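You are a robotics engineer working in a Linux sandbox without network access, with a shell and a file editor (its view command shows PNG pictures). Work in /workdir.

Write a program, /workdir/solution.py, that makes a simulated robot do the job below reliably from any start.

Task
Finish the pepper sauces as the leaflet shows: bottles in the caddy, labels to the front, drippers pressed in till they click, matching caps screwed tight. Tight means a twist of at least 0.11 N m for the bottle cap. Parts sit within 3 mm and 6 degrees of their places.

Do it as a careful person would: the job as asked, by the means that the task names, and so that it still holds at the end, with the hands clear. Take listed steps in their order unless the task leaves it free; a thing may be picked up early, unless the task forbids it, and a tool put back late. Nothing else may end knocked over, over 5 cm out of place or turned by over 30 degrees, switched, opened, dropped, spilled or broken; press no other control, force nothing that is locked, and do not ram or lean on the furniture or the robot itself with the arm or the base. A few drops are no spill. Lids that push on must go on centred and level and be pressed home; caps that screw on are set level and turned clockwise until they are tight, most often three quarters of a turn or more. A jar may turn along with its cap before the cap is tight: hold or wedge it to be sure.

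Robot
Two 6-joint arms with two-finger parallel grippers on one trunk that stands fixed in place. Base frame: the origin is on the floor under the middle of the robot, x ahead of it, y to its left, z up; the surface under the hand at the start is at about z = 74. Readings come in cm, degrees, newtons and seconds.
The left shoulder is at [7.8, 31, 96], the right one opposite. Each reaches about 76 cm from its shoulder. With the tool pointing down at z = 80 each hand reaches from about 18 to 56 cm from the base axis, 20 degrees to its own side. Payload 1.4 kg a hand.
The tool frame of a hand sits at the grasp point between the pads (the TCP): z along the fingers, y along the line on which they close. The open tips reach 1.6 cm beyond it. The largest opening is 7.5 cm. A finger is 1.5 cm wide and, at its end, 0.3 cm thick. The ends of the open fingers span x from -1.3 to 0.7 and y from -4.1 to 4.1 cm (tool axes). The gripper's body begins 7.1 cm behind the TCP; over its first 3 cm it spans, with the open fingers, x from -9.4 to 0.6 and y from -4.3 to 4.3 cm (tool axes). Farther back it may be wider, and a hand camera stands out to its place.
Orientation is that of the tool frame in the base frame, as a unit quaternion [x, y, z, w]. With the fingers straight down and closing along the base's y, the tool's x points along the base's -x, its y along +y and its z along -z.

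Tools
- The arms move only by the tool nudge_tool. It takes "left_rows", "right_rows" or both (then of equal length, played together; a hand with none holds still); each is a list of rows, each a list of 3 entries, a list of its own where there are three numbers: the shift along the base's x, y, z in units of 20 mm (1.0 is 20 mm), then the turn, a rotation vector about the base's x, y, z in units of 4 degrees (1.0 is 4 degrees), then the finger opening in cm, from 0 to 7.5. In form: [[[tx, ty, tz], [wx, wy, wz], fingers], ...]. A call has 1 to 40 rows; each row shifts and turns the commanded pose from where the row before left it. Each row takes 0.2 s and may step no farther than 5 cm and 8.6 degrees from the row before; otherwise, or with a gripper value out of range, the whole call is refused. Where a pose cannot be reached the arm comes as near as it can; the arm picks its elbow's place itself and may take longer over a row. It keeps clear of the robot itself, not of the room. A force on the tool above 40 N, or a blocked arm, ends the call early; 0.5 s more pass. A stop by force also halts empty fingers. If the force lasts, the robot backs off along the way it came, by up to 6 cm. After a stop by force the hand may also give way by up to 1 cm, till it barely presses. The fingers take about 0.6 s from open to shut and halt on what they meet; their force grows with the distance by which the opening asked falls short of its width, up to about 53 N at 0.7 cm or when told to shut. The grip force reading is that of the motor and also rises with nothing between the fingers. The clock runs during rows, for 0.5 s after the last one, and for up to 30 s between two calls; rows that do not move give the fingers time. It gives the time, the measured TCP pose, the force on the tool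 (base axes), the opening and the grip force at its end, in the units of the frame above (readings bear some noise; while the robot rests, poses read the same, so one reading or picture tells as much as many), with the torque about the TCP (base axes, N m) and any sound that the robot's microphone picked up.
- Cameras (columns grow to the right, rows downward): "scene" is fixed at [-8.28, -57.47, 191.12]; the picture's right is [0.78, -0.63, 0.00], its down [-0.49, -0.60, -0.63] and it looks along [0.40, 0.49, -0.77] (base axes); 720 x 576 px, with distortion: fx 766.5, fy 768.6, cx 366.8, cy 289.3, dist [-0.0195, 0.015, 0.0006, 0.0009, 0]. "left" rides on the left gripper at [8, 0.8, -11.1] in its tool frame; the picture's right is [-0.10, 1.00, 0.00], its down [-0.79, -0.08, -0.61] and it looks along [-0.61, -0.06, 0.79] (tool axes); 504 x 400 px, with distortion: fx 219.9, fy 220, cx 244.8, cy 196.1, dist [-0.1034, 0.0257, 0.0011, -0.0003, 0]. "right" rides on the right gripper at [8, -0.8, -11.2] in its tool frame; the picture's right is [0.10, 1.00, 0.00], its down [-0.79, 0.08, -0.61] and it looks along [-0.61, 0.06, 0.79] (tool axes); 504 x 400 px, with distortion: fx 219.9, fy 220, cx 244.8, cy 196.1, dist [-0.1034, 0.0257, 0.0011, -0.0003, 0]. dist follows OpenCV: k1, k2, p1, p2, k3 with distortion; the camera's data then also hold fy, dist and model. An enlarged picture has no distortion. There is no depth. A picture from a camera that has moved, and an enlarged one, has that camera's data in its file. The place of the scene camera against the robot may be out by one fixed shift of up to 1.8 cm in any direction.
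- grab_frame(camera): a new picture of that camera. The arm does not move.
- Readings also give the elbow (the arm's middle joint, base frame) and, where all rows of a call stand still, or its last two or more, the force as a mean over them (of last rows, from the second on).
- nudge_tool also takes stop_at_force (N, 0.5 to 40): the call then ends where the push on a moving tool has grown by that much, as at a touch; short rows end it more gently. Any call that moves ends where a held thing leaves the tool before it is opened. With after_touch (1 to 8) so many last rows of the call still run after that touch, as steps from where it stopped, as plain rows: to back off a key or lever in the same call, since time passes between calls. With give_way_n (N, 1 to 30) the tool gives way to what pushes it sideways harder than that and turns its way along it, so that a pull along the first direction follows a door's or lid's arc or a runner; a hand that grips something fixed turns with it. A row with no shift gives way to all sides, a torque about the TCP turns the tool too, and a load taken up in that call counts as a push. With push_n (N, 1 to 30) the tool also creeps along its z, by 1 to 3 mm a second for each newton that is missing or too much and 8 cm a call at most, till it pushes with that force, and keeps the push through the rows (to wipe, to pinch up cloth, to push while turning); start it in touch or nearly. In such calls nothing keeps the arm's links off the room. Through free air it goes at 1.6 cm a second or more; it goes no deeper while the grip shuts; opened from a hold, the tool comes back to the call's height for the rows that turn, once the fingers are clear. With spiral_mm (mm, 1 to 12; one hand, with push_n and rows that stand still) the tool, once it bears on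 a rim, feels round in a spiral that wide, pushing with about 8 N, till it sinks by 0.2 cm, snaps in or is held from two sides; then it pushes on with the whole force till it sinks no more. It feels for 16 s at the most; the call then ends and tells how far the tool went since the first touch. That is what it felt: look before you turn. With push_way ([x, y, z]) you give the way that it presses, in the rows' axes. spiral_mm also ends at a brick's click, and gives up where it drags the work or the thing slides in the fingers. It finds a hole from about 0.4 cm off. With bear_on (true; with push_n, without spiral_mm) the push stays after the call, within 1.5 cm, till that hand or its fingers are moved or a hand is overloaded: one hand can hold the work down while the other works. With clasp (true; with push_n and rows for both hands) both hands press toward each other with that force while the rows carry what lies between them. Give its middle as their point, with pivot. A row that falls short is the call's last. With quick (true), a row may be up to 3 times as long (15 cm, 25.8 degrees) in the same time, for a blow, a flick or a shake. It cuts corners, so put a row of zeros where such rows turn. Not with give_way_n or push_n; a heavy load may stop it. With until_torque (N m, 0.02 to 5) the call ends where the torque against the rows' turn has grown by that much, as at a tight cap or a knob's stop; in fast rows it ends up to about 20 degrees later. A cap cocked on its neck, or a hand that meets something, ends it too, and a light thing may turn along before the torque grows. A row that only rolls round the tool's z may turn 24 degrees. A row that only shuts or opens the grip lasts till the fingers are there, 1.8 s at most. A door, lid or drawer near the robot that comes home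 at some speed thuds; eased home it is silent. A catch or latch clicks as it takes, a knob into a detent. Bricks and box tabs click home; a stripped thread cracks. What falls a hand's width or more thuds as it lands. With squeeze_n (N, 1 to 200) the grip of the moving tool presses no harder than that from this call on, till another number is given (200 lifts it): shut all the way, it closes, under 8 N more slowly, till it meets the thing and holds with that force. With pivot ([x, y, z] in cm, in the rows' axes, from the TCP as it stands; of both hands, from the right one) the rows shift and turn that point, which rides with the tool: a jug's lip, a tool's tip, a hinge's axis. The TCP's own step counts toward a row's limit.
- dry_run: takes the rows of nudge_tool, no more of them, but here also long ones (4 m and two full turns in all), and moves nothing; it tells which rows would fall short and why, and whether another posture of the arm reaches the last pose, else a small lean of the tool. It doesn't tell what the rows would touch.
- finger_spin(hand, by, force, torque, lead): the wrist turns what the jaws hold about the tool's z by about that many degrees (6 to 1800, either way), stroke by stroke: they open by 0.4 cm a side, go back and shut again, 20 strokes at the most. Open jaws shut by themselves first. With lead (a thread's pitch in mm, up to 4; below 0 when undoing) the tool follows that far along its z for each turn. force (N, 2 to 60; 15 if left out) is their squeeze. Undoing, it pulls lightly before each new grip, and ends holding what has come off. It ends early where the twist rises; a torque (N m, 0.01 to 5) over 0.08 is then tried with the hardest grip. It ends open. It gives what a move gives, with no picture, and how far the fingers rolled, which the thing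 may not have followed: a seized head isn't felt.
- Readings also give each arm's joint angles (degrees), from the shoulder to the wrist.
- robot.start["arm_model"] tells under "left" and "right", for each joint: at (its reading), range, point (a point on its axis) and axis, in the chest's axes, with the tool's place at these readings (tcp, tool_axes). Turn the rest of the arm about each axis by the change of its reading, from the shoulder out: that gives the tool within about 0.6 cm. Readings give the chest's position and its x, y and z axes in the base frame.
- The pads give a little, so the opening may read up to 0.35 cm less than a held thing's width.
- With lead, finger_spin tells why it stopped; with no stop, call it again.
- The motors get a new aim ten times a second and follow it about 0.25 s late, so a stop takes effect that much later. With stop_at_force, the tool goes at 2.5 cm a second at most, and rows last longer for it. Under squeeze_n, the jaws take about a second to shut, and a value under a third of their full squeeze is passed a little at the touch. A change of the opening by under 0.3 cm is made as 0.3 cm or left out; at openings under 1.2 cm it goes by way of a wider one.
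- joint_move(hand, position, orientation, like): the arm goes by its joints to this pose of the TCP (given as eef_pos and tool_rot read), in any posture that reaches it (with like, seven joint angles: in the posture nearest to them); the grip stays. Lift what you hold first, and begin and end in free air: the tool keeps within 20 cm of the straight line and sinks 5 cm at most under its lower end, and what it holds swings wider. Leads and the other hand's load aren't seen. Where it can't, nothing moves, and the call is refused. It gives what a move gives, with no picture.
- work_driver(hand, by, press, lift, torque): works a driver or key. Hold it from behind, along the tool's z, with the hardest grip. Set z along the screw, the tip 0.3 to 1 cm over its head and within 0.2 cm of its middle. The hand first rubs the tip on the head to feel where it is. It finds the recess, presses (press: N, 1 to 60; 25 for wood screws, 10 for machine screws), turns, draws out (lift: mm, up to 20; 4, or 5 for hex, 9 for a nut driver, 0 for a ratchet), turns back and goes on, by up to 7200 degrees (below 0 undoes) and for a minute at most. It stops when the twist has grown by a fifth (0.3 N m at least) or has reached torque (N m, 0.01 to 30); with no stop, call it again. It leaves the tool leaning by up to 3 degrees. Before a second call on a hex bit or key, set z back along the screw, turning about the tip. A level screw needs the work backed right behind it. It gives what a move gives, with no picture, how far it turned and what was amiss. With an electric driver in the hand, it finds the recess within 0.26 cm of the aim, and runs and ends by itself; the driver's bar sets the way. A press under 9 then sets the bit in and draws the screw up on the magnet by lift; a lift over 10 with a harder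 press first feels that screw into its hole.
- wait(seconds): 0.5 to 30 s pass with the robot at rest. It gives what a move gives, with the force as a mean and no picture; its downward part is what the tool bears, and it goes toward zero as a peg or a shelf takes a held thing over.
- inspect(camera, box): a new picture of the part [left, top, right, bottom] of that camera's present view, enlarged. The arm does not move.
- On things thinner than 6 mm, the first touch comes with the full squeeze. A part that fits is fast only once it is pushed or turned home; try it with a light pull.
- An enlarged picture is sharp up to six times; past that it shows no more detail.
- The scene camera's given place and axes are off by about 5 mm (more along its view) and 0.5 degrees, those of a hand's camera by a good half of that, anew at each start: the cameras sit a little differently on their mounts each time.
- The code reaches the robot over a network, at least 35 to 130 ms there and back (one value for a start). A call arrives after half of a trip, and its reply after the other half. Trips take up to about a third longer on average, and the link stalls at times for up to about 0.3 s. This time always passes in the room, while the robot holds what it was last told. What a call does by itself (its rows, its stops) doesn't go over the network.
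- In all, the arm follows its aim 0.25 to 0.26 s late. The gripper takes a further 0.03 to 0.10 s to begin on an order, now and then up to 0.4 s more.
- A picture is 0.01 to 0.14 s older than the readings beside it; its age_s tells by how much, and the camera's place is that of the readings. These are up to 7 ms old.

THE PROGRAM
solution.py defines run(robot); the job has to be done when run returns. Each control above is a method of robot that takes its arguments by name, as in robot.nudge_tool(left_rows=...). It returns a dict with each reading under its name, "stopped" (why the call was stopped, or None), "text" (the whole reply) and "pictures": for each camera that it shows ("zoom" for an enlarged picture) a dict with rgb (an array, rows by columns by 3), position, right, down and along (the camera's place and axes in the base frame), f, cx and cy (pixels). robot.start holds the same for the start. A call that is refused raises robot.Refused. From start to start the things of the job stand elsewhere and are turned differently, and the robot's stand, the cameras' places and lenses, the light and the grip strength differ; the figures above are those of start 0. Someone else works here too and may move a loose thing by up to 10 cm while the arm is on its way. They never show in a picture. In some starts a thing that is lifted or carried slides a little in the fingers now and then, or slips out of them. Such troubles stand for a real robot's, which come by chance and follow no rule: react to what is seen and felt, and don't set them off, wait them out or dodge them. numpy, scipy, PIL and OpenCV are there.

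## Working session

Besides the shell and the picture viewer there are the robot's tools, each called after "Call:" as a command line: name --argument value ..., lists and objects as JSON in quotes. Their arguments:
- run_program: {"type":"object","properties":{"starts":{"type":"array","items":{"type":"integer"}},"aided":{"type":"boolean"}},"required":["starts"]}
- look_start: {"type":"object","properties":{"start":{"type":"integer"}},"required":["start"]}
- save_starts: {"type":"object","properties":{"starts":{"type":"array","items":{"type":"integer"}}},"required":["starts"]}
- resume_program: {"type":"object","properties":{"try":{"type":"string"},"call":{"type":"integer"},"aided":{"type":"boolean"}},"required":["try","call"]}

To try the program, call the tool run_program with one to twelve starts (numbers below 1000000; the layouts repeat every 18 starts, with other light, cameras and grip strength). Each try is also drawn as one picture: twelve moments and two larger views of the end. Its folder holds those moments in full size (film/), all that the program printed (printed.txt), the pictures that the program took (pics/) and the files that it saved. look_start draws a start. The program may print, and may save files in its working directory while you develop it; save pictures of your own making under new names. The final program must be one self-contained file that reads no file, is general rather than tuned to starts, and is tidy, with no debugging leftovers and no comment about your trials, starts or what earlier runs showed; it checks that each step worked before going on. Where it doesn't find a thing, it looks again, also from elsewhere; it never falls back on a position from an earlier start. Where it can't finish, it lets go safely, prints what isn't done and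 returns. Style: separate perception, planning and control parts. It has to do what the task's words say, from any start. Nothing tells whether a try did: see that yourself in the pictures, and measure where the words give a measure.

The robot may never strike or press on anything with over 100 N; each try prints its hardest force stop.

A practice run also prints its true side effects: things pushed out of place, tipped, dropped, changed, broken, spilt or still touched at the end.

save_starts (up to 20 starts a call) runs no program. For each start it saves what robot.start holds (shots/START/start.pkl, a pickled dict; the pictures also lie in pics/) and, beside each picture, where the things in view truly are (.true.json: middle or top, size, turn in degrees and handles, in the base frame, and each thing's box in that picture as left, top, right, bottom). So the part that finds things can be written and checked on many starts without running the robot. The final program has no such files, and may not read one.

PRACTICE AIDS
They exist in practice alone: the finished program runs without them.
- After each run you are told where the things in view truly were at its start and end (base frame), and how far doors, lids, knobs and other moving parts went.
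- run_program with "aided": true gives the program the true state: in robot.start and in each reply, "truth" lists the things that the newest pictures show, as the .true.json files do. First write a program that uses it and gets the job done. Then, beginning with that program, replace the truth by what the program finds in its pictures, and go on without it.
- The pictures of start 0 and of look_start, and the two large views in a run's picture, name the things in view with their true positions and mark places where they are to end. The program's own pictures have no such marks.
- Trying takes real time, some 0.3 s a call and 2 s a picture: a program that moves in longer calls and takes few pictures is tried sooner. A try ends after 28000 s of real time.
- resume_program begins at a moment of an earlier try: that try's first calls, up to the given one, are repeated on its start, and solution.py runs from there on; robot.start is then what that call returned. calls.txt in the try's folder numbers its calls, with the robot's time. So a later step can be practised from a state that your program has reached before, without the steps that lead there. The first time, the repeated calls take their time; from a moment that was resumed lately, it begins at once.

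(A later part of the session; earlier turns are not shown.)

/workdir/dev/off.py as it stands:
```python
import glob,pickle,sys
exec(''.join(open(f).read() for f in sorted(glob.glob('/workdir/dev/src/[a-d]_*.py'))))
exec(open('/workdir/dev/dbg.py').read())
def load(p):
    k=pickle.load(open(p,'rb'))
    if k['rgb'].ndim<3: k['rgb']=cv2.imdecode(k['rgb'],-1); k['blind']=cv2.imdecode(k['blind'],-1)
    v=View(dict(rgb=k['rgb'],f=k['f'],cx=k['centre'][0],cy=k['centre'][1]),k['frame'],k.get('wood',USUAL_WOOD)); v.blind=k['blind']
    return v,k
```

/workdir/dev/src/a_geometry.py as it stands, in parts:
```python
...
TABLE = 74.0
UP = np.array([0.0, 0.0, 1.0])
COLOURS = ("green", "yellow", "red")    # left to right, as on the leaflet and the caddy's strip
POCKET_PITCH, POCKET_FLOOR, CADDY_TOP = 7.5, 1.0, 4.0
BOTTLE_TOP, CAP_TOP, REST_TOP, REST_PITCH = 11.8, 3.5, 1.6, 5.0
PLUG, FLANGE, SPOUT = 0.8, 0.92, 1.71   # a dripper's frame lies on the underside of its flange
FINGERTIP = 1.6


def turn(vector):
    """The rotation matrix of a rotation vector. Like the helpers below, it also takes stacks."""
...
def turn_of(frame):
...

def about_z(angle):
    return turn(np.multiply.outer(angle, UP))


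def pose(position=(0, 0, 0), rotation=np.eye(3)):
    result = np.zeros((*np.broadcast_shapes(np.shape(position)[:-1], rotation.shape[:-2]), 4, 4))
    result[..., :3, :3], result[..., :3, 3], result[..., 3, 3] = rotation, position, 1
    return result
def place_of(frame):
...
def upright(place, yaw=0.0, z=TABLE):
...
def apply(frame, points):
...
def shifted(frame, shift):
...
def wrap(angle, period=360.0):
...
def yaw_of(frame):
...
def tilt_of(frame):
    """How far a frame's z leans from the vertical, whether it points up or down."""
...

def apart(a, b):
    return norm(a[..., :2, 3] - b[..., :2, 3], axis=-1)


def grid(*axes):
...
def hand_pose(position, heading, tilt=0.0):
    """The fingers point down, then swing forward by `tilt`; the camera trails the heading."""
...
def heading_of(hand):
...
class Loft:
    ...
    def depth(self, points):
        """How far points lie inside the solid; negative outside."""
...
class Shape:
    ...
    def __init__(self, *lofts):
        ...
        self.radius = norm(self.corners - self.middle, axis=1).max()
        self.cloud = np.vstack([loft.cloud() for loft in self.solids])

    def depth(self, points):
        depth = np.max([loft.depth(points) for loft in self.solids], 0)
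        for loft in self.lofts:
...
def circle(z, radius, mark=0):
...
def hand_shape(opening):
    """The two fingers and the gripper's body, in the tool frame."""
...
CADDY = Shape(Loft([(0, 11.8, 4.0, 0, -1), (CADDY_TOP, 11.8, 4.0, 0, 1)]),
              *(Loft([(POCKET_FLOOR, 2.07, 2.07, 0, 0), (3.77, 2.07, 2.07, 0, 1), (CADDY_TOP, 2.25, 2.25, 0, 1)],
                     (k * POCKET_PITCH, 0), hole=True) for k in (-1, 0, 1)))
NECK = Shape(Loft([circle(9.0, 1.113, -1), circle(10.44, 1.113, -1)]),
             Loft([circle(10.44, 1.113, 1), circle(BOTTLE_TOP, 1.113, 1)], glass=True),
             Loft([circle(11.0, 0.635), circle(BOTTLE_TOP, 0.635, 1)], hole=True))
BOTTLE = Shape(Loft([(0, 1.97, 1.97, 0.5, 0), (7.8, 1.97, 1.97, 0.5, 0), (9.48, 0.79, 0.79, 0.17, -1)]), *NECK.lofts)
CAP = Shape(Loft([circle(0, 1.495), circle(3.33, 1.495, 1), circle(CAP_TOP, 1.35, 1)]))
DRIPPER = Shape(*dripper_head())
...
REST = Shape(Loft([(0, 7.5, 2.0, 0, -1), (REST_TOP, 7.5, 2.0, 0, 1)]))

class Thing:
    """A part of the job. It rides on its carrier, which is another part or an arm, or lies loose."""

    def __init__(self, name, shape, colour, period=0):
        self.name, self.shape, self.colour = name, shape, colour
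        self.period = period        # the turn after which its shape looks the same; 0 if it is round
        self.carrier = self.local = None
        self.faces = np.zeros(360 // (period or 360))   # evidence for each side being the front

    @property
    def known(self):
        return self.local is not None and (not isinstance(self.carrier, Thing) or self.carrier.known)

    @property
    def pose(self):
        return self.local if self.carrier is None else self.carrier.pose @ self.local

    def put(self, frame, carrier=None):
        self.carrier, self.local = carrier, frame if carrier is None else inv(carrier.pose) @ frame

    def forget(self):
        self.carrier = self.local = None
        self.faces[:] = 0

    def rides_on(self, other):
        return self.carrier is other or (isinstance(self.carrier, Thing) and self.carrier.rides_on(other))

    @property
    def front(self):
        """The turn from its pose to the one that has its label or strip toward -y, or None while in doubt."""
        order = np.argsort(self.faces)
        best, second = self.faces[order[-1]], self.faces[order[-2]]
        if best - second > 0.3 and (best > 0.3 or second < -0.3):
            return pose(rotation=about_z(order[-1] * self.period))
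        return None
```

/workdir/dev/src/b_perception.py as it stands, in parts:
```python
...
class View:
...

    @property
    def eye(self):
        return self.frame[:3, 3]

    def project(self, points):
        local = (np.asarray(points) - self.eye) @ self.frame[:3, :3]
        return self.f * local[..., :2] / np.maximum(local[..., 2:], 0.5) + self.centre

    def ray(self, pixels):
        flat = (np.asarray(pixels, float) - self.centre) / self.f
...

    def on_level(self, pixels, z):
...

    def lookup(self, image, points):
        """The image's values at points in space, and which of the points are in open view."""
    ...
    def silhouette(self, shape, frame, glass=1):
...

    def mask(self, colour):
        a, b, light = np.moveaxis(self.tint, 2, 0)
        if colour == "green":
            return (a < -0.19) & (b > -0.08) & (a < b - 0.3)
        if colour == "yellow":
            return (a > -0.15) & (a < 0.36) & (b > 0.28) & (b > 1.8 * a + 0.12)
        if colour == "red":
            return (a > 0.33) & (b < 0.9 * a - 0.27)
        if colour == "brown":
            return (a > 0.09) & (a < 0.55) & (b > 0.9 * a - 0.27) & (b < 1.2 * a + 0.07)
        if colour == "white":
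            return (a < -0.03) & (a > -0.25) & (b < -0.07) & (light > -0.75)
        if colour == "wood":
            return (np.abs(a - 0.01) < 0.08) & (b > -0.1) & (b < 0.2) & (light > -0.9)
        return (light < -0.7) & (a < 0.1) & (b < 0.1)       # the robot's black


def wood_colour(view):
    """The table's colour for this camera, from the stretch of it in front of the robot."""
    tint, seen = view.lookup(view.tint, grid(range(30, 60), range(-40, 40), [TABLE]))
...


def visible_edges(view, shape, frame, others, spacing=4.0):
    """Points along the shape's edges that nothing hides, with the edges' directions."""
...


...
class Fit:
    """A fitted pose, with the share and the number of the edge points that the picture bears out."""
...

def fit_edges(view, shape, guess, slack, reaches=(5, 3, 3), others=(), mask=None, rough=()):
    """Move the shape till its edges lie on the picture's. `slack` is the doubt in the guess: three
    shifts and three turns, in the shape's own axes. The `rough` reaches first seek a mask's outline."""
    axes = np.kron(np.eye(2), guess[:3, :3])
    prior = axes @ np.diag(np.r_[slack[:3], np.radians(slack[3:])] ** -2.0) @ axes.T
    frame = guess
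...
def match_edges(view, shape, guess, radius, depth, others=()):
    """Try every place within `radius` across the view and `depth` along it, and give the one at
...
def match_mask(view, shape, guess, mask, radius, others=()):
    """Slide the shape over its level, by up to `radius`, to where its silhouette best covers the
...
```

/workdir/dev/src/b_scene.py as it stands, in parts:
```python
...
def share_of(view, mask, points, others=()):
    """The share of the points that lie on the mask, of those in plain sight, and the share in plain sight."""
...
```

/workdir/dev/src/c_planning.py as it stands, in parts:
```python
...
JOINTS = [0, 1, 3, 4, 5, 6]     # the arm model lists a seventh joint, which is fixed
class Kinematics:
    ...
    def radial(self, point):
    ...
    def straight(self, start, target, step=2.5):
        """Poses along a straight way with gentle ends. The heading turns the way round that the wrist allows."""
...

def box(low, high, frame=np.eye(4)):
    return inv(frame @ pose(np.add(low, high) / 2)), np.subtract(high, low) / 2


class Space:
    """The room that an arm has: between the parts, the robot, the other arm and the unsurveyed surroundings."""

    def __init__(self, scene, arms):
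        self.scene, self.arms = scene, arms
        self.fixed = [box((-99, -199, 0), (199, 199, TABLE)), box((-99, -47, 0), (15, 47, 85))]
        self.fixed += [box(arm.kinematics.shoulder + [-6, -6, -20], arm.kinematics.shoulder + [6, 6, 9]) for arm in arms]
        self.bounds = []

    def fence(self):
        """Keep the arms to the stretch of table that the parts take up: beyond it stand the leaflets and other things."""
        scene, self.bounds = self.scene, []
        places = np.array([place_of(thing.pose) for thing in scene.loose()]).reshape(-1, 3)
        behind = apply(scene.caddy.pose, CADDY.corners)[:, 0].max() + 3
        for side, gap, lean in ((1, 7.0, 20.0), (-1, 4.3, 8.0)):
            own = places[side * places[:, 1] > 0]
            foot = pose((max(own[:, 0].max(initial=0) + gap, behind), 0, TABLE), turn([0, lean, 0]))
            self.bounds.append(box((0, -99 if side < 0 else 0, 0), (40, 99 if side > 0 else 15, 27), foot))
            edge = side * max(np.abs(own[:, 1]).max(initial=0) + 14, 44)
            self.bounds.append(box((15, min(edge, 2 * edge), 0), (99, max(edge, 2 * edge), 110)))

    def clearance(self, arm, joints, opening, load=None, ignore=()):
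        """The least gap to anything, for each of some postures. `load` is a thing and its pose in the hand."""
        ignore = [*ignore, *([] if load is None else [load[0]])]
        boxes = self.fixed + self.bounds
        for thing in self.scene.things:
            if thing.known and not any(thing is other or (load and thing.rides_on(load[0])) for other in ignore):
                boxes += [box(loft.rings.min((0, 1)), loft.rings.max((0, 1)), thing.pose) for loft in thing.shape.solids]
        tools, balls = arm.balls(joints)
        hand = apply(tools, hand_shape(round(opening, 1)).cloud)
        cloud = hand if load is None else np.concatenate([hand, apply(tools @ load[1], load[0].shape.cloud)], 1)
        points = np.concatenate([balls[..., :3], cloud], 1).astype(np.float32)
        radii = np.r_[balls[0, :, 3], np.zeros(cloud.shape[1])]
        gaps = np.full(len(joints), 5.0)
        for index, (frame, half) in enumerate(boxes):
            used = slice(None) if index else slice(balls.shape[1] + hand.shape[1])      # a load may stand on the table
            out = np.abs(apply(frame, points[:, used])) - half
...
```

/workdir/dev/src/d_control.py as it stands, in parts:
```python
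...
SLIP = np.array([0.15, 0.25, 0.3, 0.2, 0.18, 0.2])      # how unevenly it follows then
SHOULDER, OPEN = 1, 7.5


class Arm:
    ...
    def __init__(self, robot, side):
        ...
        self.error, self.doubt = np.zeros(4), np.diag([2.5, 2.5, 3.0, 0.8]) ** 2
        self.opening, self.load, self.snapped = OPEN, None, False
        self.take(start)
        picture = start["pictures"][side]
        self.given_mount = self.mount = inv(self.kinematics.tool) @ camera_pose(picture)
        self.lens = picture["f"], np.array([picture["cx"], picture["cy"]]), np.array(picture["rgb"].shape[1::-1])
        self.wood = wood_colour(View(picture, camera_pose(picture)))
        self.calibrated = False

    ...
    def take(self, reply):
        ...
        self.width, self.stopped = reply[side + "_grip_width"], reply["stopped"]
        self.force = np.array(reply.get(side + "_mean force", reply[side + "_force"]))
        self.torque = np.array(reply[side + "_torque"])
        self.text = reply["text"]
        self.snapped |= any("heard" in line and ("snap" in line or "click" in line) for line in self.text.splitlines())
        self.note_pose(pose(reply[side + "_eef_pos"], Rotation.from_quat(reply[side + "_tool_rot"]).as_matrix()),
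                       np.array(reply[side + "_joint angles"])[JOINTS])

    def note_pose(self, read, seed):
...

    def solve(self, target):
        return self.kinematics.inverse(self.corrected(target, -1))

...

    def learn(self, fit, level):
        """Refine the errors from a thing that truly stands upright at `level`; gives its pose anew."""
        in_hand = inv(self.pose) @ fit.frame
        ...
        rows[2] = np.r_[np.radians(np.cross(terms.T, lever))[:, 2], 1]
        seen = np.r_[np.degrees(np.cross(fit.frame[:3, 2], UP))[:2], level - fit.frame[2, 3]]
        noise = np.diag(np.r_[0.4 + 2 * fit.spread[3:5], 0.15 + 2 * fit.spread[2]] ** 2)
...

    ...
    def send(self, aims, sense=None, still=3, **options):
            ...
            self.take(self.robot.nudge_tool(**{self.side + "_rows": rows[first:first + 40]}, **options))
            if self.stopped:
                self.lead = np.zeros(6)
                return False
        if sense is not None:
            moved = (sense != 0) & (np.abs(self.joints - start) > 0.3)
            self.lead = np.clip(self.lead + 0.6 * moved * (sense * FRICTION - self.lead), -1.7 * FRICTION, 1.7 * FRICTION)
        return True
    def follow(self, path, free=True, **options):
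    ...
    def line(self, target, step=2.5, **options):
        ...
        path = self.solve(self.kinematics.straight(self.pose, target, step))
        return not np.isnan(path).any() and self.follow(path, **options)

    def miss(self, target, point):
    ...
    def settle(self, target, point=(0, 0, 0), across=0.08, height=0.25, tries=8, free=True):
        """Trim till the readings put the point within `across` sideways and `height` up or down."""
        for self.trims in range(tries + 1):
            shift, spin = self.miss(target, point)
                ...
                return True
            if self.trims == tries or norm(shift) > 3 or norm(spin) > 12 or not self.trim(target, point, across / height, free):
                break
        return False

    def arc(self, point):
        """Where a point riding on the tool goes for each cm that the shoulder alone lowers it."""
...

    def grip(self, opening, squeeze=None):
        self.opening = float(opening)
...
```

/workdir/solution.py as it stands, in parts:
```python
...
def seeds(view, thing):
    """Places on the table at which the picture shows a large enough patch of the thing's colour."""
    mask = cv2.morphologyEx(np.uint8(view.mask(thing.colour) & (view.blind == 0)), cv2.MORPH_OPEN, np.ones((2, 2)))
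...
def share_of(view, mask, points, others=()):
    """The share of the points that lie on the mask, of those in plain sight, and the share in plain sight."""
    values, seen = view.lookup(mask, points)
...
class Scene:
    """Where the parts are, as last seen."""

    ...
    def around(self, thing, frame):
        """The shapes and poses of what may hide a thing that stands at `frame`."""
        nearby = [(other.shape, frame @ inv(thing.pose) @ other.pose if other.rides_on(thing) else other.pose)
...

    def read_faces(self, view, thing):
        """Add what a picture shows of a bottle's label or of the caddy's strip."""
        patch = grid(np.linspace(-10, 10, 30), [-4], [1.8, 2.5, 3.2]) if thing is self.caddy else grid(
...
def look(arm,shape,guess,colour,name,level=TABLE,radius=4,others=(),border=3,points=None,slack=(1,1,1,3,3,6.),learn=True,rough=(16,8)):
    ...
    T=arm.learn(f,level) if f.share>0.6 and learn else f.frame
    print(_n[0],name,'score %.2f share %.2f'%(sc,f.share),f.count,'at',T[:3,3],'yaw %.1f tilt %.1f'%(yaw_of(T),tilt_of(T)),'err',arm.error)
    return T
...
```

View /tmp/m.png

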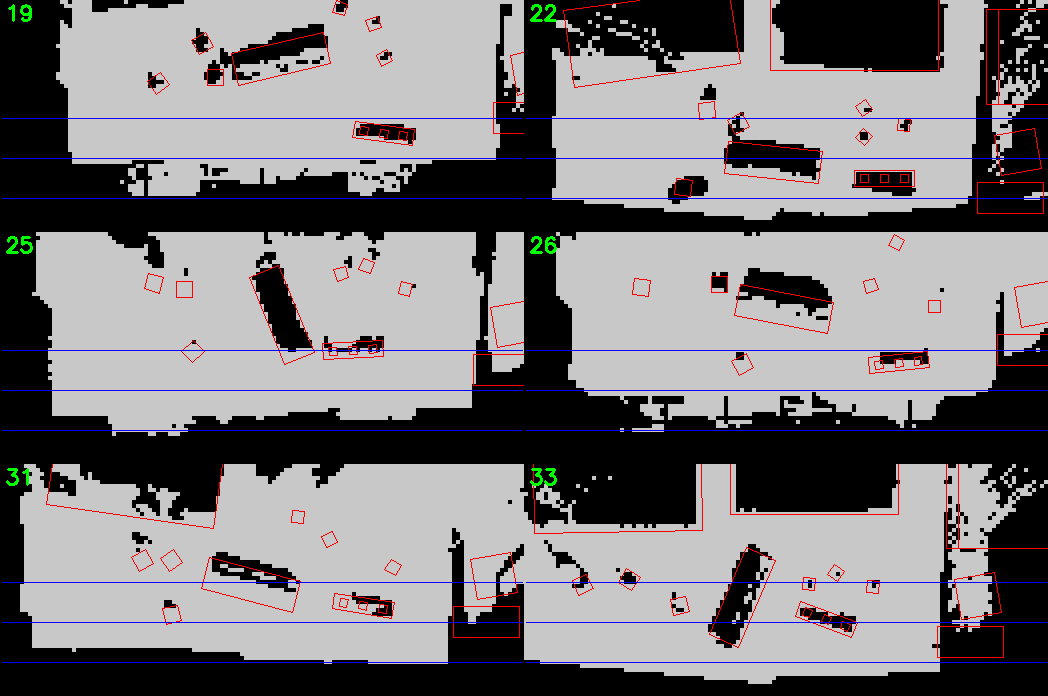

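View /tmp/m2.png

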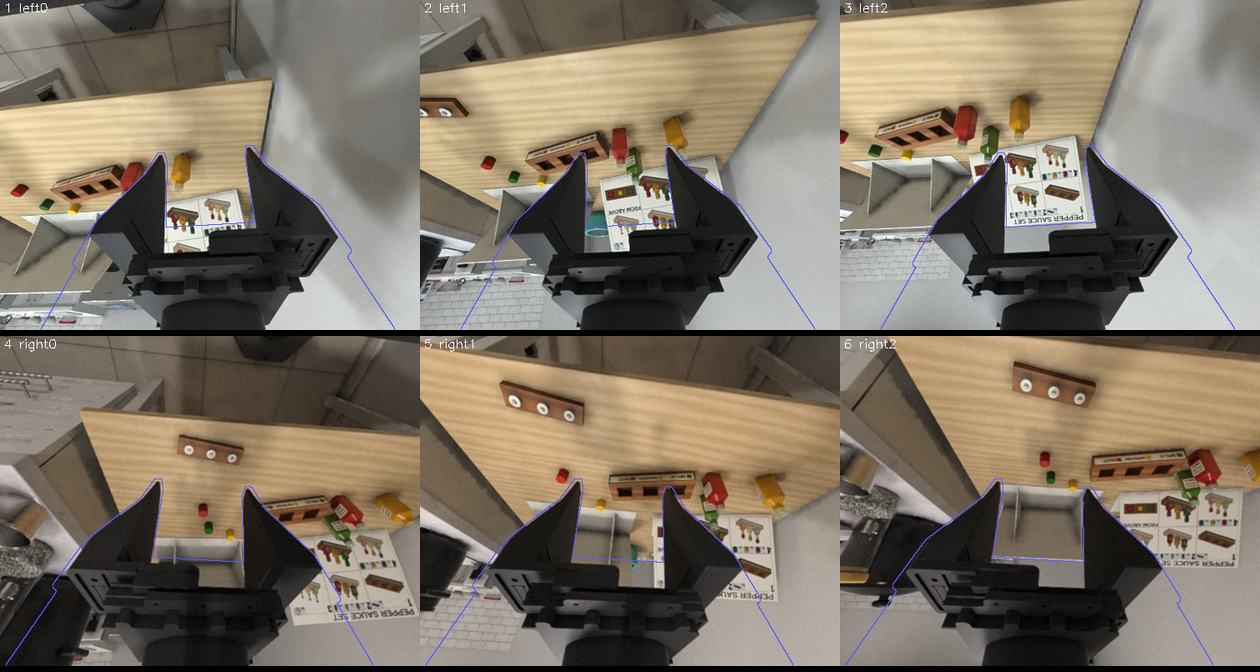

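```bash
cd /workdir/dev; df -h /workdir | tail -1; du -sh /workdir/runs; python3 - <<'EOF'
import re
p='src/b_perception.py'; s=open(p).read()
old=s[s.index('    def mask(self, colour):'):s.index('def wood_colour')]
new='''    def mask(self, colour):
        a, b, light = np.moveaxis(self.tint, 2, 0)
        if colour == "green":
            olive = (a < 0) & (b > 0.2) & ((b < 0.55) | (light < -0.6))
            return olive | (a < -0.19) & (b > -0.08) & (a < b - 0.3)
        if colour == "yellow":
            return (a > -0.15) & (a < 0.36) & (b > 0.28) & (b > 1.8 * a + 0.12) & ~self.mask("green")
        if colour == "red":
            return (a > 0.33) & (b < 0.9 * a - 0.27)
        if colour == "brown":
            return (a > 0.09) & (a < 0.55) & (b > 0.9 * a - 0.27) & (b < 1.2 * a + 0.07)
        if colour == "white":
            return (a < -0.03) & (a > -0.25) & (b < -0.07) & (light > -0.75)
        if colour == "wood":
            return (np.abs(a - 0.01) < 0.08) & (b > -0.1) & (b < 0.2) & (light > -0.9)
        return (a > -0.17) & (a < 0.08) & (b > -0.35) & (b < 0.15)      # paper, in any light


'''
open(p,'w').write(s.replace(old,new))
EOF
cat > an12.py <<'EOF'
exec(open('/workdir/dev/off.py').read())
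SH={'caddy':CADDY,'rest':REST,'bottle':BOTTLE,'cap':CAP}
good=pickle.load(open('/tmp/good.pkl','rb')); F={}; R={}
for d,i,kind,name,T in good:
    v,_=load(d+f'/k_c{i}.pkl'); col=name.split()[0]; col=col if col in COLOURS else 'brown'
    ins=(v.silhouette(SH[kind],T,glass=0)>0)&(v.blind==0); m=v.mask(col); F.setdefault(name,[]).append(m[ins].mean())
    if kind in('bottle','caddy'):
        patch = grid(np.linspace(-10, 10, 30), [-4], [1.8, 2.5, 3.2]) if kind=='caddy' else grid(np.linspace(-1.1, 1.1, 7), [-2], np.linspace(4.3, 7.2, 9))
        per=90 if kind=='bottle' else 180
        for side in range(360//per):
            fr=T@pose(rotation=about_z(side*per)); P=apply(fr,patch); tw=v.eye-P.mean(0); facing=-fr[:3,1]@tw/norm(tw)
            if facing>.12:
                w,seen=share_of(v,v.mask('paper'),P); o=share_of(v,m,P)[0]
                if seen>.5: R.setdefault((name,side==0),[]).append((facing,w,o))
for n,x in F.items(): print(n,len(x),np.percentile(x,[0,10,50,90]))
for n,x in sorted(R.items()):
    x=np.array(x); e=x[:,1]-x[:,2]; o=np.argsort(e if n[1] else -e)[:4]; print(n,len(x),np.percentile(e,[0,10,50,90,100]),x[o].round(2).tolist())
EOF
python3 an12.py
```

```text
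/dev/vda        252G  2.5G   79G   4% /
1.1G	/workdir/runs
yellow bottle 16 [0.68 0.74 0.92 0.95]
red bottle 17 [0.66 0.77 0.87 0.95]
green cap 26 [0.95 0.95 0.97 0.98]
yellow cap 31 [0.93 0.98 0.99 1.  ]
red cap 28 [0.87 0.93 0.97 0.98]
caddy 21 [0.74 0.75 0.82 0.93]
dripper rest 21 [0.73 0.74 0.77 0.78]
green bottle 7 [0.63 0.68 0.74 0.94]
('caddy', False) 3 [-1. -1. -1. -1. -1.] [[0.78, 0.0, 1.0], [0.26, 0.0, 1.0], [0.21, 0.0, 1.0]]
('caddy', True) 15 [0.71 0.79 0.84 0.86 0.87] [[0.22, 0.81, 0.1], [0.16, 0.85, 0.07], [0.22, 0.83, 0.03], [0.56, 0.85, 0.04]]
('green bottle', False) 8 [-1.   -1.   -1.   -0.32 -0.17] [[0.25, 0.06, 0.24], [0.22, 0.05, 0.43], [0.22, 0.0, 0.76], [0.48, 0.0, 1.0]]
('green bottle', True) 5 [0.08 0.26 0.56 0.56 0.57] [[0.74, 0.54, 0.46], [0.78, 0.75, 0.22], [0.42, 0.78, 0.22], [0.86, 0.78, 0.22]]
('red bottle', False) 20 [-1.   -1.   -1.   -0.27  0.  ] [[0.16, 0.0, 0.0], [0.13, 0.0, 0.0], [0.23, 0.0, 0.3], [0.31, 0.0, 0.87]]
('red bottle', True) 8 [0.44 0.46 0.52 0.61 0.75] [[0.28, 0.67, 0.22], [0.39, 0.68, 0.22], [0.41, 0.7, 0.22], [0.33, 0.71, 0.22]]
('yellow bottle', False) 21 [-1.   -1.   -1.   -0.46  0.  ] [[0.13, 0.0, 0.0], [0.14, 0.0, 0.38], [0.13, 0.0, 0.46], [0.38, 0.0, 0.9]]
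('yellow bottle', True) 6 [0.43 0.47 0.55 0.56 0.56] [[0.38, 0.65, 0.22], [0.25, 0.73, 0.22], [0.38, 0.76, 0.22], [0.6, 0.78, 0.22]]
```

```bash
cd /workdir/dev; rm -rf src_old2; cp -r src src_old2; python3 - <<'EOF'
p='src/a_geometry.py'; s=open(p).read()
s=s.replace('''def apart(a, b):''','''def levelled(frame, point):
    """The upright pose with the same turn about z that leaves one point of the frame where it is."""
    return pose(apply(frame, point), about_z(yaw_of(frame))) @ pose(-np.asarray(point, float))


def apart(a, b):''')
s=s.replace('''def about_z(angle):
    return turn(np.multiply.outer(angle, UP))
''','''def about_z(angle):
    return turn(np.multiply.outer(angle, UP))


def spun(angle):
    return pose(rotation=about_z(angle))
''')
s=s.replace('''BOTTLE_TOP, CAP_TOP, REST_TOP, REST_PITCH = 11.8, 3.5, 1.6, 5.0
''','''BOTTLE_TOP, CAP_TOP, REST_TOP, REST_PITCH = 11.8, 3.5, 1.6, 5.0
CAP_LOOSE, CAP_TIGHT = BOTTLE_TOP - 0.65, BOTTLE_TOP - 1.25     # where a cap's rim stands on its bottle
''')
s=s[:s.index('class Thing:')]+'''class Thing:
    """A part of the job. It rides on its carrier, which is another part or an arm, or lies loose."""

    def __init__(self, name, shape, colour, period=0):
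        self.name, self.shape, self.colour = name, shape, colour
        self.period = period        # the turn after which its shape looks the same; 0 if it is round
        self.faces = np.zeros(360 // (period or 360))   # evidence for each side being the front
        self.carrier = self.local = self.seat = None

    @property
    def known(self):
        return self.local is not None and (not self.seated or self.carrier.known)

    @property
    def seated(self):
        return isinstance(self.carrier, Thing)

    @property
    def base(self):
        """The thing at the bottom of its stack."""
        return self.carrier.base if self.seated else self

    @property
    def pose(self):
        return self.local if self.carrier is None else self.carrier.pose @ self.local

    def put(self, frame, carrier=None):
        self.carrier, self.local = carrier, frame if carrier is None else inv(carrier.pose) @ frame

    def sit(self, carrier, seat):
        self.carrier, self.local, self.seat = carrier, seat, seat

    def forget(self):
        self.carrier = self.local = None
        self.faces[:] = 0

    def rides_on(self, other):
        return self.carrier is other or (self.seated and self.carrier.rides_on(other))

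    @property
    def front(self):
        """The turn from its pose to the one that has its label or strip toward -y, or None while in doubt."""
        order = np.argsort(self.faces)
        best, second = self.faces[order[-1]], self.faces[order[-2]]
        if best - second > 0.5 and (best > 0.5 or second < -0.5):
            return spun(order[-1] * self.period)
        return None
'''
open(p,'w').write(s)

p='src/b_perception.py'; s=open(p).read()
s=s.replace('''def fit_edges(view, shape, guess, slack, reaches=(5, 3, 3), others=(), mask=None, rough=()):
    """Move the shape till its edges lie on the picture's. `slack` is the doubt in the guess: three
    shifts and three turns, in the shape's own axes. The `rough` reaches first seek a mask's outline."""
    axes = np.kron(np.eye(2), guess[:3, :3])
''','''def fit_edges(view, shape, guess, slack, others=(), mask=None, axes=np.eye(4)):
    """Move the shape till its edges lie on the picture's, and first on a mask's outline if one is given.
    `slack` is the doubt in the guess: three shifts along and three turns about the `axes`."""
    axes, rough, reaches = np.kron(np.eye(2), axes[:3, :3]), () if mask is None else (16, 8), (5, 3, 3)
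''')
s=s.replace('''def visible_edges(''','''def table_edge(view, nearest):
    """How near to the robot the picture shows unbroken table, going back from x = `nearest`."""
    wood = view.mask("wood") & (view.tint[..., 2] > -0.5)
    for x in np.arange(nearest, 12, -0.5):
        values, seen = view.lookup(wood, grid([x], range(-20, 21), [TABLE]))
        if seen.sum() < 12 or values[seen].mean() < 0.6:
            break
        nearest = x
    return nearest


def visible_edges(''')
open(p,'w').write(s)
EOF
cat > src/b_scene.py <<'EOF'


def seeds(view, thing):
    """Places on the table at which the picture shows a large enough patch of the thing's colour."""
    mask = cv2.morphologyEx(np.uint8(view.mask(thing.colour) & (view.blind == 0)), cv2.MORPH_OPEN, np.ones((2, 2)))
    _, _, stats, middles = cv2.connectedComponentsWithStats(cv2.morphologyEx(mask, cv2.MORPH_CLOSE, np.ones((5, 5))))
    found = []
    for area, middle in zip(stats[1:, cv2.CC_STAT_AREA], middles[1:]):
        frame = upright(view.on_level(middle, TABLE + thing.shape.middle[2]))
        if area > 15 and 15 < frame[0, 3] < 80 and abs(frame[1, 3]) < 65:
            share = area / max(view.silhouette(thing.shape, frame, glass=0).sum(), 1)
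            if 0.15 < share < 4:
                found.append((abs(np.log(share / 0.8)), frame))
    return [frame for _, frame in sorted(found, key=lambda seed: seed[0])[:4]]


def share_of(view, mask, points, others=()):
    """The share of the points that lie on the mask, of those in plain sight, and the share in plain sight."""
    values, seen = view.lookup(mask, points)
    toward = (view.eye - points) / norm(view.eye - points, axis=1, keepdims=True)
    sight = points[:, None] + toward[:, None] * np.linspace(0.3, 18, 36)[:, None]
    for shape, frame in others:
        seen &= ~(shape.depth(apply(inv(frame), sight)) > -0.1).any(1)
    return values[seen].sum() / max(seen.sum(), 1), seen.mean()


def coverage(view, thing, frame, others):
    """How well a thing's colour fills its outline, but for labels and the like, and keeps within it; at most 1."""
    inside, mask = view.silhouette(thing.shape, frame, glass=0), view.mask(thing.colour)
    hidden, distance = view.blind > 0, norm(apply(frame, thing.shape.middle) - view.eye)
    band = np.ones((2 * int(0.8 * view.f / max(distance, 8)) + 1,) * 2)
    around = (cv2.dilate(inside, band) > inside) & ~hidden
    for other, other_frame in others:
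        outline = view.silhouette(other, other_frame) > 0
        around &= ~outline
        if norm(apply(other_frame, other.middle) - view.eye) < distance:
            hidden |= outline
    shown = (inside > 0) & ~hidden
    if shown.sum() < 0.2 * inside.sum() + 20:
        return 0.0
    return min(mask[shown].mean() / (0.7 if thing.period else 0.9), 1) - mask[around].sum() / (around.sum() + 1)


class Scene:
    """Where the parts are, as last seen."""

    def __init__(self):
        self.caddy, self.rest = Thing("caddy", CADDY, "brown", 180), Thing("dripper rest", REST, "brown", 180)
        self.bottles = {colour: Thing(colour + " bottle", BOTTLE, colour, 90) for colour in COLOURS}
        self.caps = {colour: Thing(colour + " cap", CAP, colour) for colour in COLOURS}
        self.drippers = [Thing("dripper", DRIPPER, "white") for _ in COLOURS]
        self.things = [self.caddy, *self.bottles.values(), self.rest, *self.caps.values(), *self.drippers]
        for slot, dripper in enumerate(self.drippers, -1):
            dripper.sit(self.rest, pose([slot * REST_PITCH, 0, REST_TOP]))
        self.near_edge = 60.0

    def loose(self):
        return [thing for thing in self.things if thing.known and thing.carrier is None]

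    def missing(self):
        return [thing for thing in self.things if thing.local is None]

    def riders(self, carrier):
        return [thing for thing in self.things if thing.carrier is carrier]

    def pocket(self, colour):
        """Where a bottle belongs in the caddy's frame, with its label toward the caddy's strip."""
        place = pose([(COLOURS.index(colour) - 1) * POCKET_PITCH, 0, POCKET_FLOOR])
        return self.caddy.front @ place @ inv(self.bottles[colour].front)

    def around(self, thing, frame):
        """The shapes and poses of what may hide a thing that stands at `frame`."""
        nearby = [(other.shape, other.pose) for other in self.things
                  if other is not thing and other.known and not other.rides_on(thing)]
        riding = [(rider.shape, frame @ rider.local) for rider in self.riders(thing)]
        riding += [(top.shape, frame @ rider.local @ top.local) for rider in self.riders(thing) for top in self.riders(rider)]
        return riding + [(shape, at) for shape, at in nearby if apart(at, frame) < shape.radius + thing.shape.radius + 14]

    def gap(self, shape, frame, ignore=()):
        """How far the foot of a shape at each of some poses stays from the loose things."""
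        feet, gaps = apply(frame, shape.foot), np.full(frame.shape[:-2], 99.0)
        for other in self.loose():
            if other not in ignore:
                gaps = np.minimum(gaps, norm(feet[..., None, :2] - apply(other.pose, other.shape.foot)[:, :2], axis=-1).min((-1, -2)))
        return gaps

    def examine(self, view, thing, guess, radius, yaws, lean):
        """The best fit of an upright thing near a guess, for a camera whose lean is in doubt by `lean`.
        Its `score` tells how well its colour fills its outline."""
        mask, fits = view.mask(thing.colour), []
        shift = max(1.0, np.radians(lean) * norm(place_of(guess) - view.eye))
        slack = np.array([shift, shift, shift, lean + 1.5, lean + 1.5, 6 if thing.period else 0.1])
        trials = [match_mask(view, thing.shape, guess @ spun(yaw), mask, radius, self.around(thing, guess)) for yaw in yaws]
        for frame, score in sorted(trials, key=lambda trial: -trial[1])[:3]:
            if score > 0.1:
                fits.append(fit_edges(view, thing.shape, frame, slack, self.around(thing, frame), mask))
                fits[-1].score = coverage(view, thing, fits[-1].frame, self.around(thing, fits[-1].frame))
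        return max(fits, key=lambda fit: fit.share + fit.score, default=Fit(guess))

    def stands_free(self, view, thing, frame):
        """Whether the table shows round the foot of a thing, as it does not round a drawing or a part of another."""
        ring = thing.shape.foot * (1 + 1.2 / np.abs(thing.shape.foot).max(0).clip(0.1))
        wood, seen = share_of(view, view.mask("wood"), apply(frame, ring), [(thing.shape, frame), *self.around(thing, frame)])
        middle = apply(frame, thing.shape.middle)
        inside = [other.shape.solids[0].depth(apply(inv(other.pose), middle) * [1, 1, 0] + UP) > -1
                  for other in self.loose() if other is not thing]
        return wood > 0.45 and seen > 0.1 and not any(inside)

    def face_points(self, thing, side):
        """Where a bottle's label or the caddy's strip would be if this side were its front, and the way it faces."""
        patch = grid(np.linspace(-10, 10, 30), [-4], [1.8, 2.5, 3.2]) if thing is self.caddy else grid(
            np.linspace(-1.1, 1.1, 7), [-2], np.linspace(4.3, 7.2, 9))
        frame = thing.pose @ spun(side * thing.period)
        return apply(frame, patch), -frame[:3, 1]

    def read_faces(self, view, thing):
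        """Add what a picture shows of a bottle's label or of the caddy's strip."""
        others = self.around(thing, thing.pose)
        for side in range(len(thing.faces)):
            points, normal = self.face_points(thing, side)
            toward = view.eye - points.mean(0)
            if normal @ toward > 0.2 * norm(toward):
                paper, seen = share_of(view, view.mask("paper"), points, others)
                plain = share_of(view, view.mask(thing.colour), points, others)[0]
                thing.faces[side] += (seen > 0.4) * seen * (int(paper > 0.4) - int(paper < 0.15 and plain > 0.4))
EOF
python3 - <<'EOF'
p='/workdir/dev/src/a_geometry.py'; s=open(p).read()
s=s.replace('''        self.cloud = np.vstack([loft.cloud() for loft in self.solids])
''','''        self.cloud = np.vstack([loft.cloud() for loft in self.solids])
        rim = lofts[0].rings[0][::1 if lofts[0].sharp else 4]
        self.foot = np.linspace(rim, np.roll(rim, 1, 0), 12 if lofts[0].sharp else 2, endpoint=False).reshape(-1, 3)
''')
open(p,'w').write(s)
p='/workdir/dev/src/c_planning.py'; s=open(p).read()
s=s[:s.index('def box(')]+'''def box(low, high, frame=np.eye(4)):
    return inv(frame @ pose(np.add(low, high) / 2)), np.subtract(high, low) / 2


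class Space:
    """The room that an arm has: between the parts, the robot, the parked other arm and the unsurveyed surroundings."""

    def __init__(self, scene, arms):
        self.scene, self.arms = scene, arms
        self.fixed = [box((-99, -47, 0), (15, 47, 85))]
        self.fixed += [box(arm.kinematics.shoulder + [-6, -6, -20], arm.kinematics.shoulder + [6, 6, 9]) for arm in arms]
        self.bounds, self.taken = [], np.zeros((0, 3))

    def fence(self):
        """Keep the arms to the stretch of table that the parts take up: beyond it stand the leaflets and other things."""
        scene, self.bounds = self.scene, []
        corners = apply(scene.caddy.pose, CADDY.foot) - [1.5, 0, 0]
        self.taken = np.vstack([self.taken, corners, *(place_of(thing.pose) for thing in scene.loose())])
        for low, high, gap, lean in ((0, 99, 7.0, 20.0), (-99, 15, 4.3, 8.0)):
            own = self.taken[(self.taken[:, 1] > low - 2) & (self.taken[:, 1] < high + 2)]
            foot = pose((own[:, 0].max(initial=40) + gap, 0, TABLE), turn([0, lean, 0]))
            self.bounds.append(box((0, low, 0), (40, high, 27), foot))
        self.bounds.append(box((15, max(self.taken[:, 1].max() + 14, 44), 0), (99, 199, 110)))
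        self.bounds.append(box((15, -199, 0), (99, min(self.taken[:, 1].min() - 11, -39), 110)))

    def clearance(self, arm, joints, opening, load=None, ignore=()):
        """The least gap to anything, for each of some postures. The fingers may come close to the table."""
        boxes = self.fixed + self.bounds
        for thing in self.scene.things:
            if thing.known and thing not in ignore and thing.base is not load:
                boxes += [box(loft.rings.min((0, 1)), loft.rings.max((0, 1)), thing.pose) for loft in thing.shape.solids]
        tools, balls = arm.balls(joints)
        cloud = apply(tools, hand_shape(round(opening, 1)).cloud)
        gaps = np.minimum(cloud[..., 2].min(1) + 2, (balls[..., 2] - balls[..., 3]).min(1)) - TABLE
        if load is not None:
            cloud = np.concatenate([cloud, apply(tools @ load.local, load.shape.cloud)], 1)
        points = np.concatenate([balls[..., :3], cloud], 1).astype(np.float32)
        radii = np.r_[balls[0, :, 3], np.zeros(cloud.shape[1])]
        for frame, half in boxes:
            out = np.abs(apply(frame, points)) - half
            gaps = np.minimum(gaps, (norm(np.maximum(out, 0), axis=-1) + np.minimum(out.max(-1), 0) - radii).min(1))
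        other = self.arms[arm is self.arms[0]]
        theirs = other.balls(other.solve(other.parking))[1]
        between = norm(balls[:, :, None, :3] - theirs[:, :3], axis=-1) - balls[:, :, None, 3] - theirs[:, 3]
        return np.minimum(gaps, between.min((1, 2)) - 2)

    def cost(self, arm, tools, opening, load=None, ignore=()):
        """How awkward each of some hand poses is; infinite where it is out of reach or blocked."""
        flat = tools.reshape(-1, 4, 4)
        joints, cost = arm.solve(flat), np.full(len(flat), np.inf)
        margin = arm.kinematics.margin(joints)
        good = margin > 2
        if good.any():
            gaps = self.clearance(arm, joints[good], opening, load, ignore)
            cramped = np.maximum(2.0 - gaps, 0) ** 2 + 2 * np.maximum(1 - margin[good] / 15, 0)
            cost[good] = np.where(gaps > 0.25, cramped, np.inf)
        return cost.reshape(tools.shape[:-2])

    def way(self, arm, target):
        """Joints along a clear way to a pose, going up and in toward the shoulder as far as need be; or None."""
        kinematics, start, load = arm.kinematics, arm.pose, arm.load
        ends, best = np.array([start, target]), (-np.inf, None)
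        opening = arm.width if load else max(arm.width, arm.opening)
        if np.isnan(arm.solve(target)).any():
            return None
        wanted = min(3.0, self.clearance(arm, np.array([arm.joints, arm.solve(target)]), opening, load).min() - 0.15)
        inward = (kinematics.shoulder - place_of(ends)) * [1, 1, 0] / kinematics.distance(place_of(ends))[:, None]
        for rise, pull in [(None, 0), *sorted(grid([0, 4, 8, 12, 17], [0, 4, 9, 15]).tolist(), key=sum)]:
            stops = [start, target]
            if rise is not None:
                room = np.clip(kinematics.distance(place_of(ends)) - 30, 0, pull)[:, None]
                stops[1:1] = shifted(ends, inward * room + np.outer(ends[:, 2, 3].max() + rise - ends[:, 2, 3], UP))
            path = arm.solve(np.concatenate([kinematics.straight(a, b) for a, b in zip(stops, stops[1:])]))
            if not np.isnan(path).any():
                gap = self.clearance(arm, path, opening, load).min()
                if gap >= wanted:
                    return path
                best = max(best, (gap, path), key=lambda choice: choice[0])
        return best[1] if best[0] > min(wanted - 0.5, 0.8) else None
'''
open(p,'w').write(s)
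EOF
cat > src/c_tasks.py <<'EOF'


class Grip:
    """The ways to take a kind of thing: hand poses in its frame, by tilt and by heading.

    They bring the tool's point `pad` to the thing's `point`. `stops` are how far back along the
    fingers the hand halts to look on its way in.
    """

    def __init__(self, point, headings, tilts, ease, opening, squeeze, width, stops, pad=(0, 0, 0), rise=0.0):
        tilt, heading = np.meshgrid(np.array(tilts, float), np.array(headings, float), indexing="ij")
        place = np.multiply.outer(rise * np.sin(np.radians(tilt)), UP) + point
        self.poses = hand_pose(place, heading, tilt) @ pose(-np.array(pad, float))
        self.awkward = ((tilt - ease[0]) / ease[1]) ** 2
        self.opening, self.squeeze, self.width, self.stops = opening, squeeze, width, stops


SQUARE, ROUND = range(0, 360, 90), range(0, 360, 15)
GRIPS = {
    BOTTLE: Grip((0, 0, 6.8), SQUARE, (7, 15, 25, 35, 45), (15, 18), 6.6, 30, 3.97, (9, 4.5, 1.5)),
    CAP: Grip((0, 0, 2.3), ROUND, (0, 10, 20, 30, 40), (5, 22), 5.2, 25, 2.87, (7, 3.5, 0)),
    DRIPPER: Grip((0, 0, 0.55), ROUND, (0, 6, 12, 18), (0, 8), 3.6, 30, 1.85, (6, 2.5, 0.6, 0), (0.05, 0, 1.2), 0.58),
}
WALL_GRIPS = [Grip((side * POCKET_PITCH / 2, 0, 3.7), (90, 270), (10, 20, 28, 36), (20, 25), 5.5, 25, 3.36, (9, 5, 2.5), (0.3, 0, 0))
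              for side in (-1, 1)]
PUSH_GRIP = Grip((0, 0, 6.6), SQUARE, (45, 52), (45, 25), 6.0, 30, 3.97, (10, 5, 1.5), (-0.6, 0, 0.6))
HOVER = 4.0         # how far above its seat a held thing is first brought
SIGHTS = np.array([(0, 0, 15), (0, 0, 24), (3, 12, 20), (3, -12, 20), (3, 20, 24), (3, -20, 24)], float)


def least(costs):
    """The index of the least of the costs, or None if they are all infinite."""
    return np.unravel_index(np.argmin(costs), costs.shape) if np.isfinite(costs).any() else None


class Planner:
    """Chooses grasps, places and points of view."""

    def __init__(self, scene, space, arms):
        self.scene, self.space, self.arms = scene, space, arms

    def vantage(self, arm, thing, faces=False, tried=()):
        """The cost and the hand pose of a good view of a thing, or of those of its faces that are still in doubt."""
        middle = apply(thing.pose, thing.shape.middle)
        twist, tilt, sight = grid(range(-120, 121, 30), (0, 15, 30, 45), range(len(SIGHTS))).T
        sights = SIGHTS[sight.astype(int)] * (1.2 if thing.shape.radius > 7 else 1)
        tools = hand_pose(middle, arm.kinematics.radial(middle) + twist, tilt) @ pose(-sights)
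        eyes = place_of(tools @ arm.mount)
        cost = norm(sights, axis=1) / 10 + np.abs(twist) / 120 + np.abs(tilt - 15) / 30
        sight_lines = np.linspace(middle, eyes, 30)
        for shape, frame in self.scene.around(thing, thing.pose)[len(self.scene.riders(thing)):]:
            cost += 3 * (shape.depth(apply(inv(frame), sight_lines)) > -1.5).any(0)
        for eye in tried:
            cost += 4 * (norm(eyes - eye, axis=1) < 7)
        for side in np.flatnonzero(faces & (thing.faces > -0.5)):
            facing = (eyes - middle) @ self.scene.face_points(thing, side)[1] / norm(eyes - middle, axis=1)
            cost -= 6 * np.clip((facing - 0.2) / 0.15, 0, 1)
        cost += self.space.cost(arm, tools, OPEN, arm.load)
        cost += 5 * (tools[:, 2, 3] < TABLE + 14)
        return cost.min(), tools[cost.argmin()]

    def pick_cost(self, arm, thing, frame, grip):
        tools = frame @ grip.poses
        stops = np.stack([tools, tools @ pose([0, 0, -grip.stops[0]]), shifted(tools, 2 * UP)])
        return self.space.cost(arm, stops, grip.opening, ignore=(thing, thing.carrier)).sum(0) + grip.awkward

    def place_cost(self, arm, thing, tools, holder=None):
        stops = np.stack([tools, shifted(tools, HOVER * UP), tools @ pose([0, 0, -3])])
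        return self.space.cost(arm, stops, GRIPS[thing.shape].width + 1.4, ignore=(thing, holder)).sum(0)

    def onward_cost(self, arm, thing, holder, seat):
        """For each grasp, what it costs to set the thing in its seat."""
        cost = self.place_cost(arm, thing, holder.pose @ seat @ GRIPS[thing.shape].poses, holder)
        return cost if thing.period else cost.min(1, keepdims=True)

    def grasp(self, thing, holder, seat):
        """The arm and the grasp that take a thing to its seat, or else to a stopover, with their cost."""
        grip, choices = GRIPS[thing.shape], []
        for arm in self.arms:
            cost = self.pick_cost(arm, thing, thing.pose, grip)
            if np.isfinite(cost).any():
                cost = cost + np.minimum(self.onward_cost(arm, thing, holder, seat), 12)
                choices.append((cost.min(), arm, grip.poses[least(cost)]))
        return min(choices, key=lambda choice: choice[0], default=None)

    def seating(self, arm, holder, seat):
        """The seat of a held thing, turned to suit the arm if the thing is round; None if the arm cannot serve it."""
        thing = arm.load
        seats = seat @ spun(np.array([0] if thing.period else ROUND))
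        cost = self.place_cost(arm, thing, holder.pose @ seats @ inv(thing.local), holder)
        if cost.min() > 12:
            return None
        return seats[np.argmin(cost + np.abs(arm.kinematics.twist(holder.pose @ seats @ inv(thing.local))) / 90)]

    def free_spots(self, shape, near, count):
        """Poses on open table within the stretch that the parts take up, the nearest first."""
        low, high = self.space.taken.min(0), self.space.taken.max(0)
        spots = upright(grid(np.arange(self.scene.near_edge + 5, high[0], 3), np.arange(low[1], high[1], 3)))
        reach = np.min([arm.kinematics.distance(place_of(spots)) for arm in self.arms], 0)
        awkward = apart(spots, near) / 10 + np.maximum(np.abs(reach - 34) - 6, 0) + 2 * np.maximum(7 - self.scene.gap(shape, spots), 0)
        return spots[np.argsort(awkward)[:count]]

    def stopover(self, arm, holder=None, seat=None):
        """Where to set a held thing down, so that it can be taken anew for its seat."""
        thing, grip = arm.load, GRIPS[arm.load.shape]
        spots = self.free_spots(thing.shape, thing.pose if holder is None else holder.pose @ seat, 14)
        frames = shifted(spots[:, None] @ spun(np.arange(0, 360, 20)), -thing.shape.corners[:, 2].min() * UP)
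        cost = self.place_cost(arm, thing, frames @ inv(thing.local)) + np.arange(len(spots))[:, None] / 10
        if holder is not None:
            onward = [np.full(cost.shape, 20.0)]
            for other in self.arms:
                ahead = self.onward_cost(other, thing, holder, seat) + grip.awkward
                for index in np.argsort(ahead.ravel())[:3]:
                    tools = frames @ grip.poses.reshape(-1, 4, 4)[index]
                    stops = np.stack([tools, tools @ pose([0, 0, -grip.stops[0]])])
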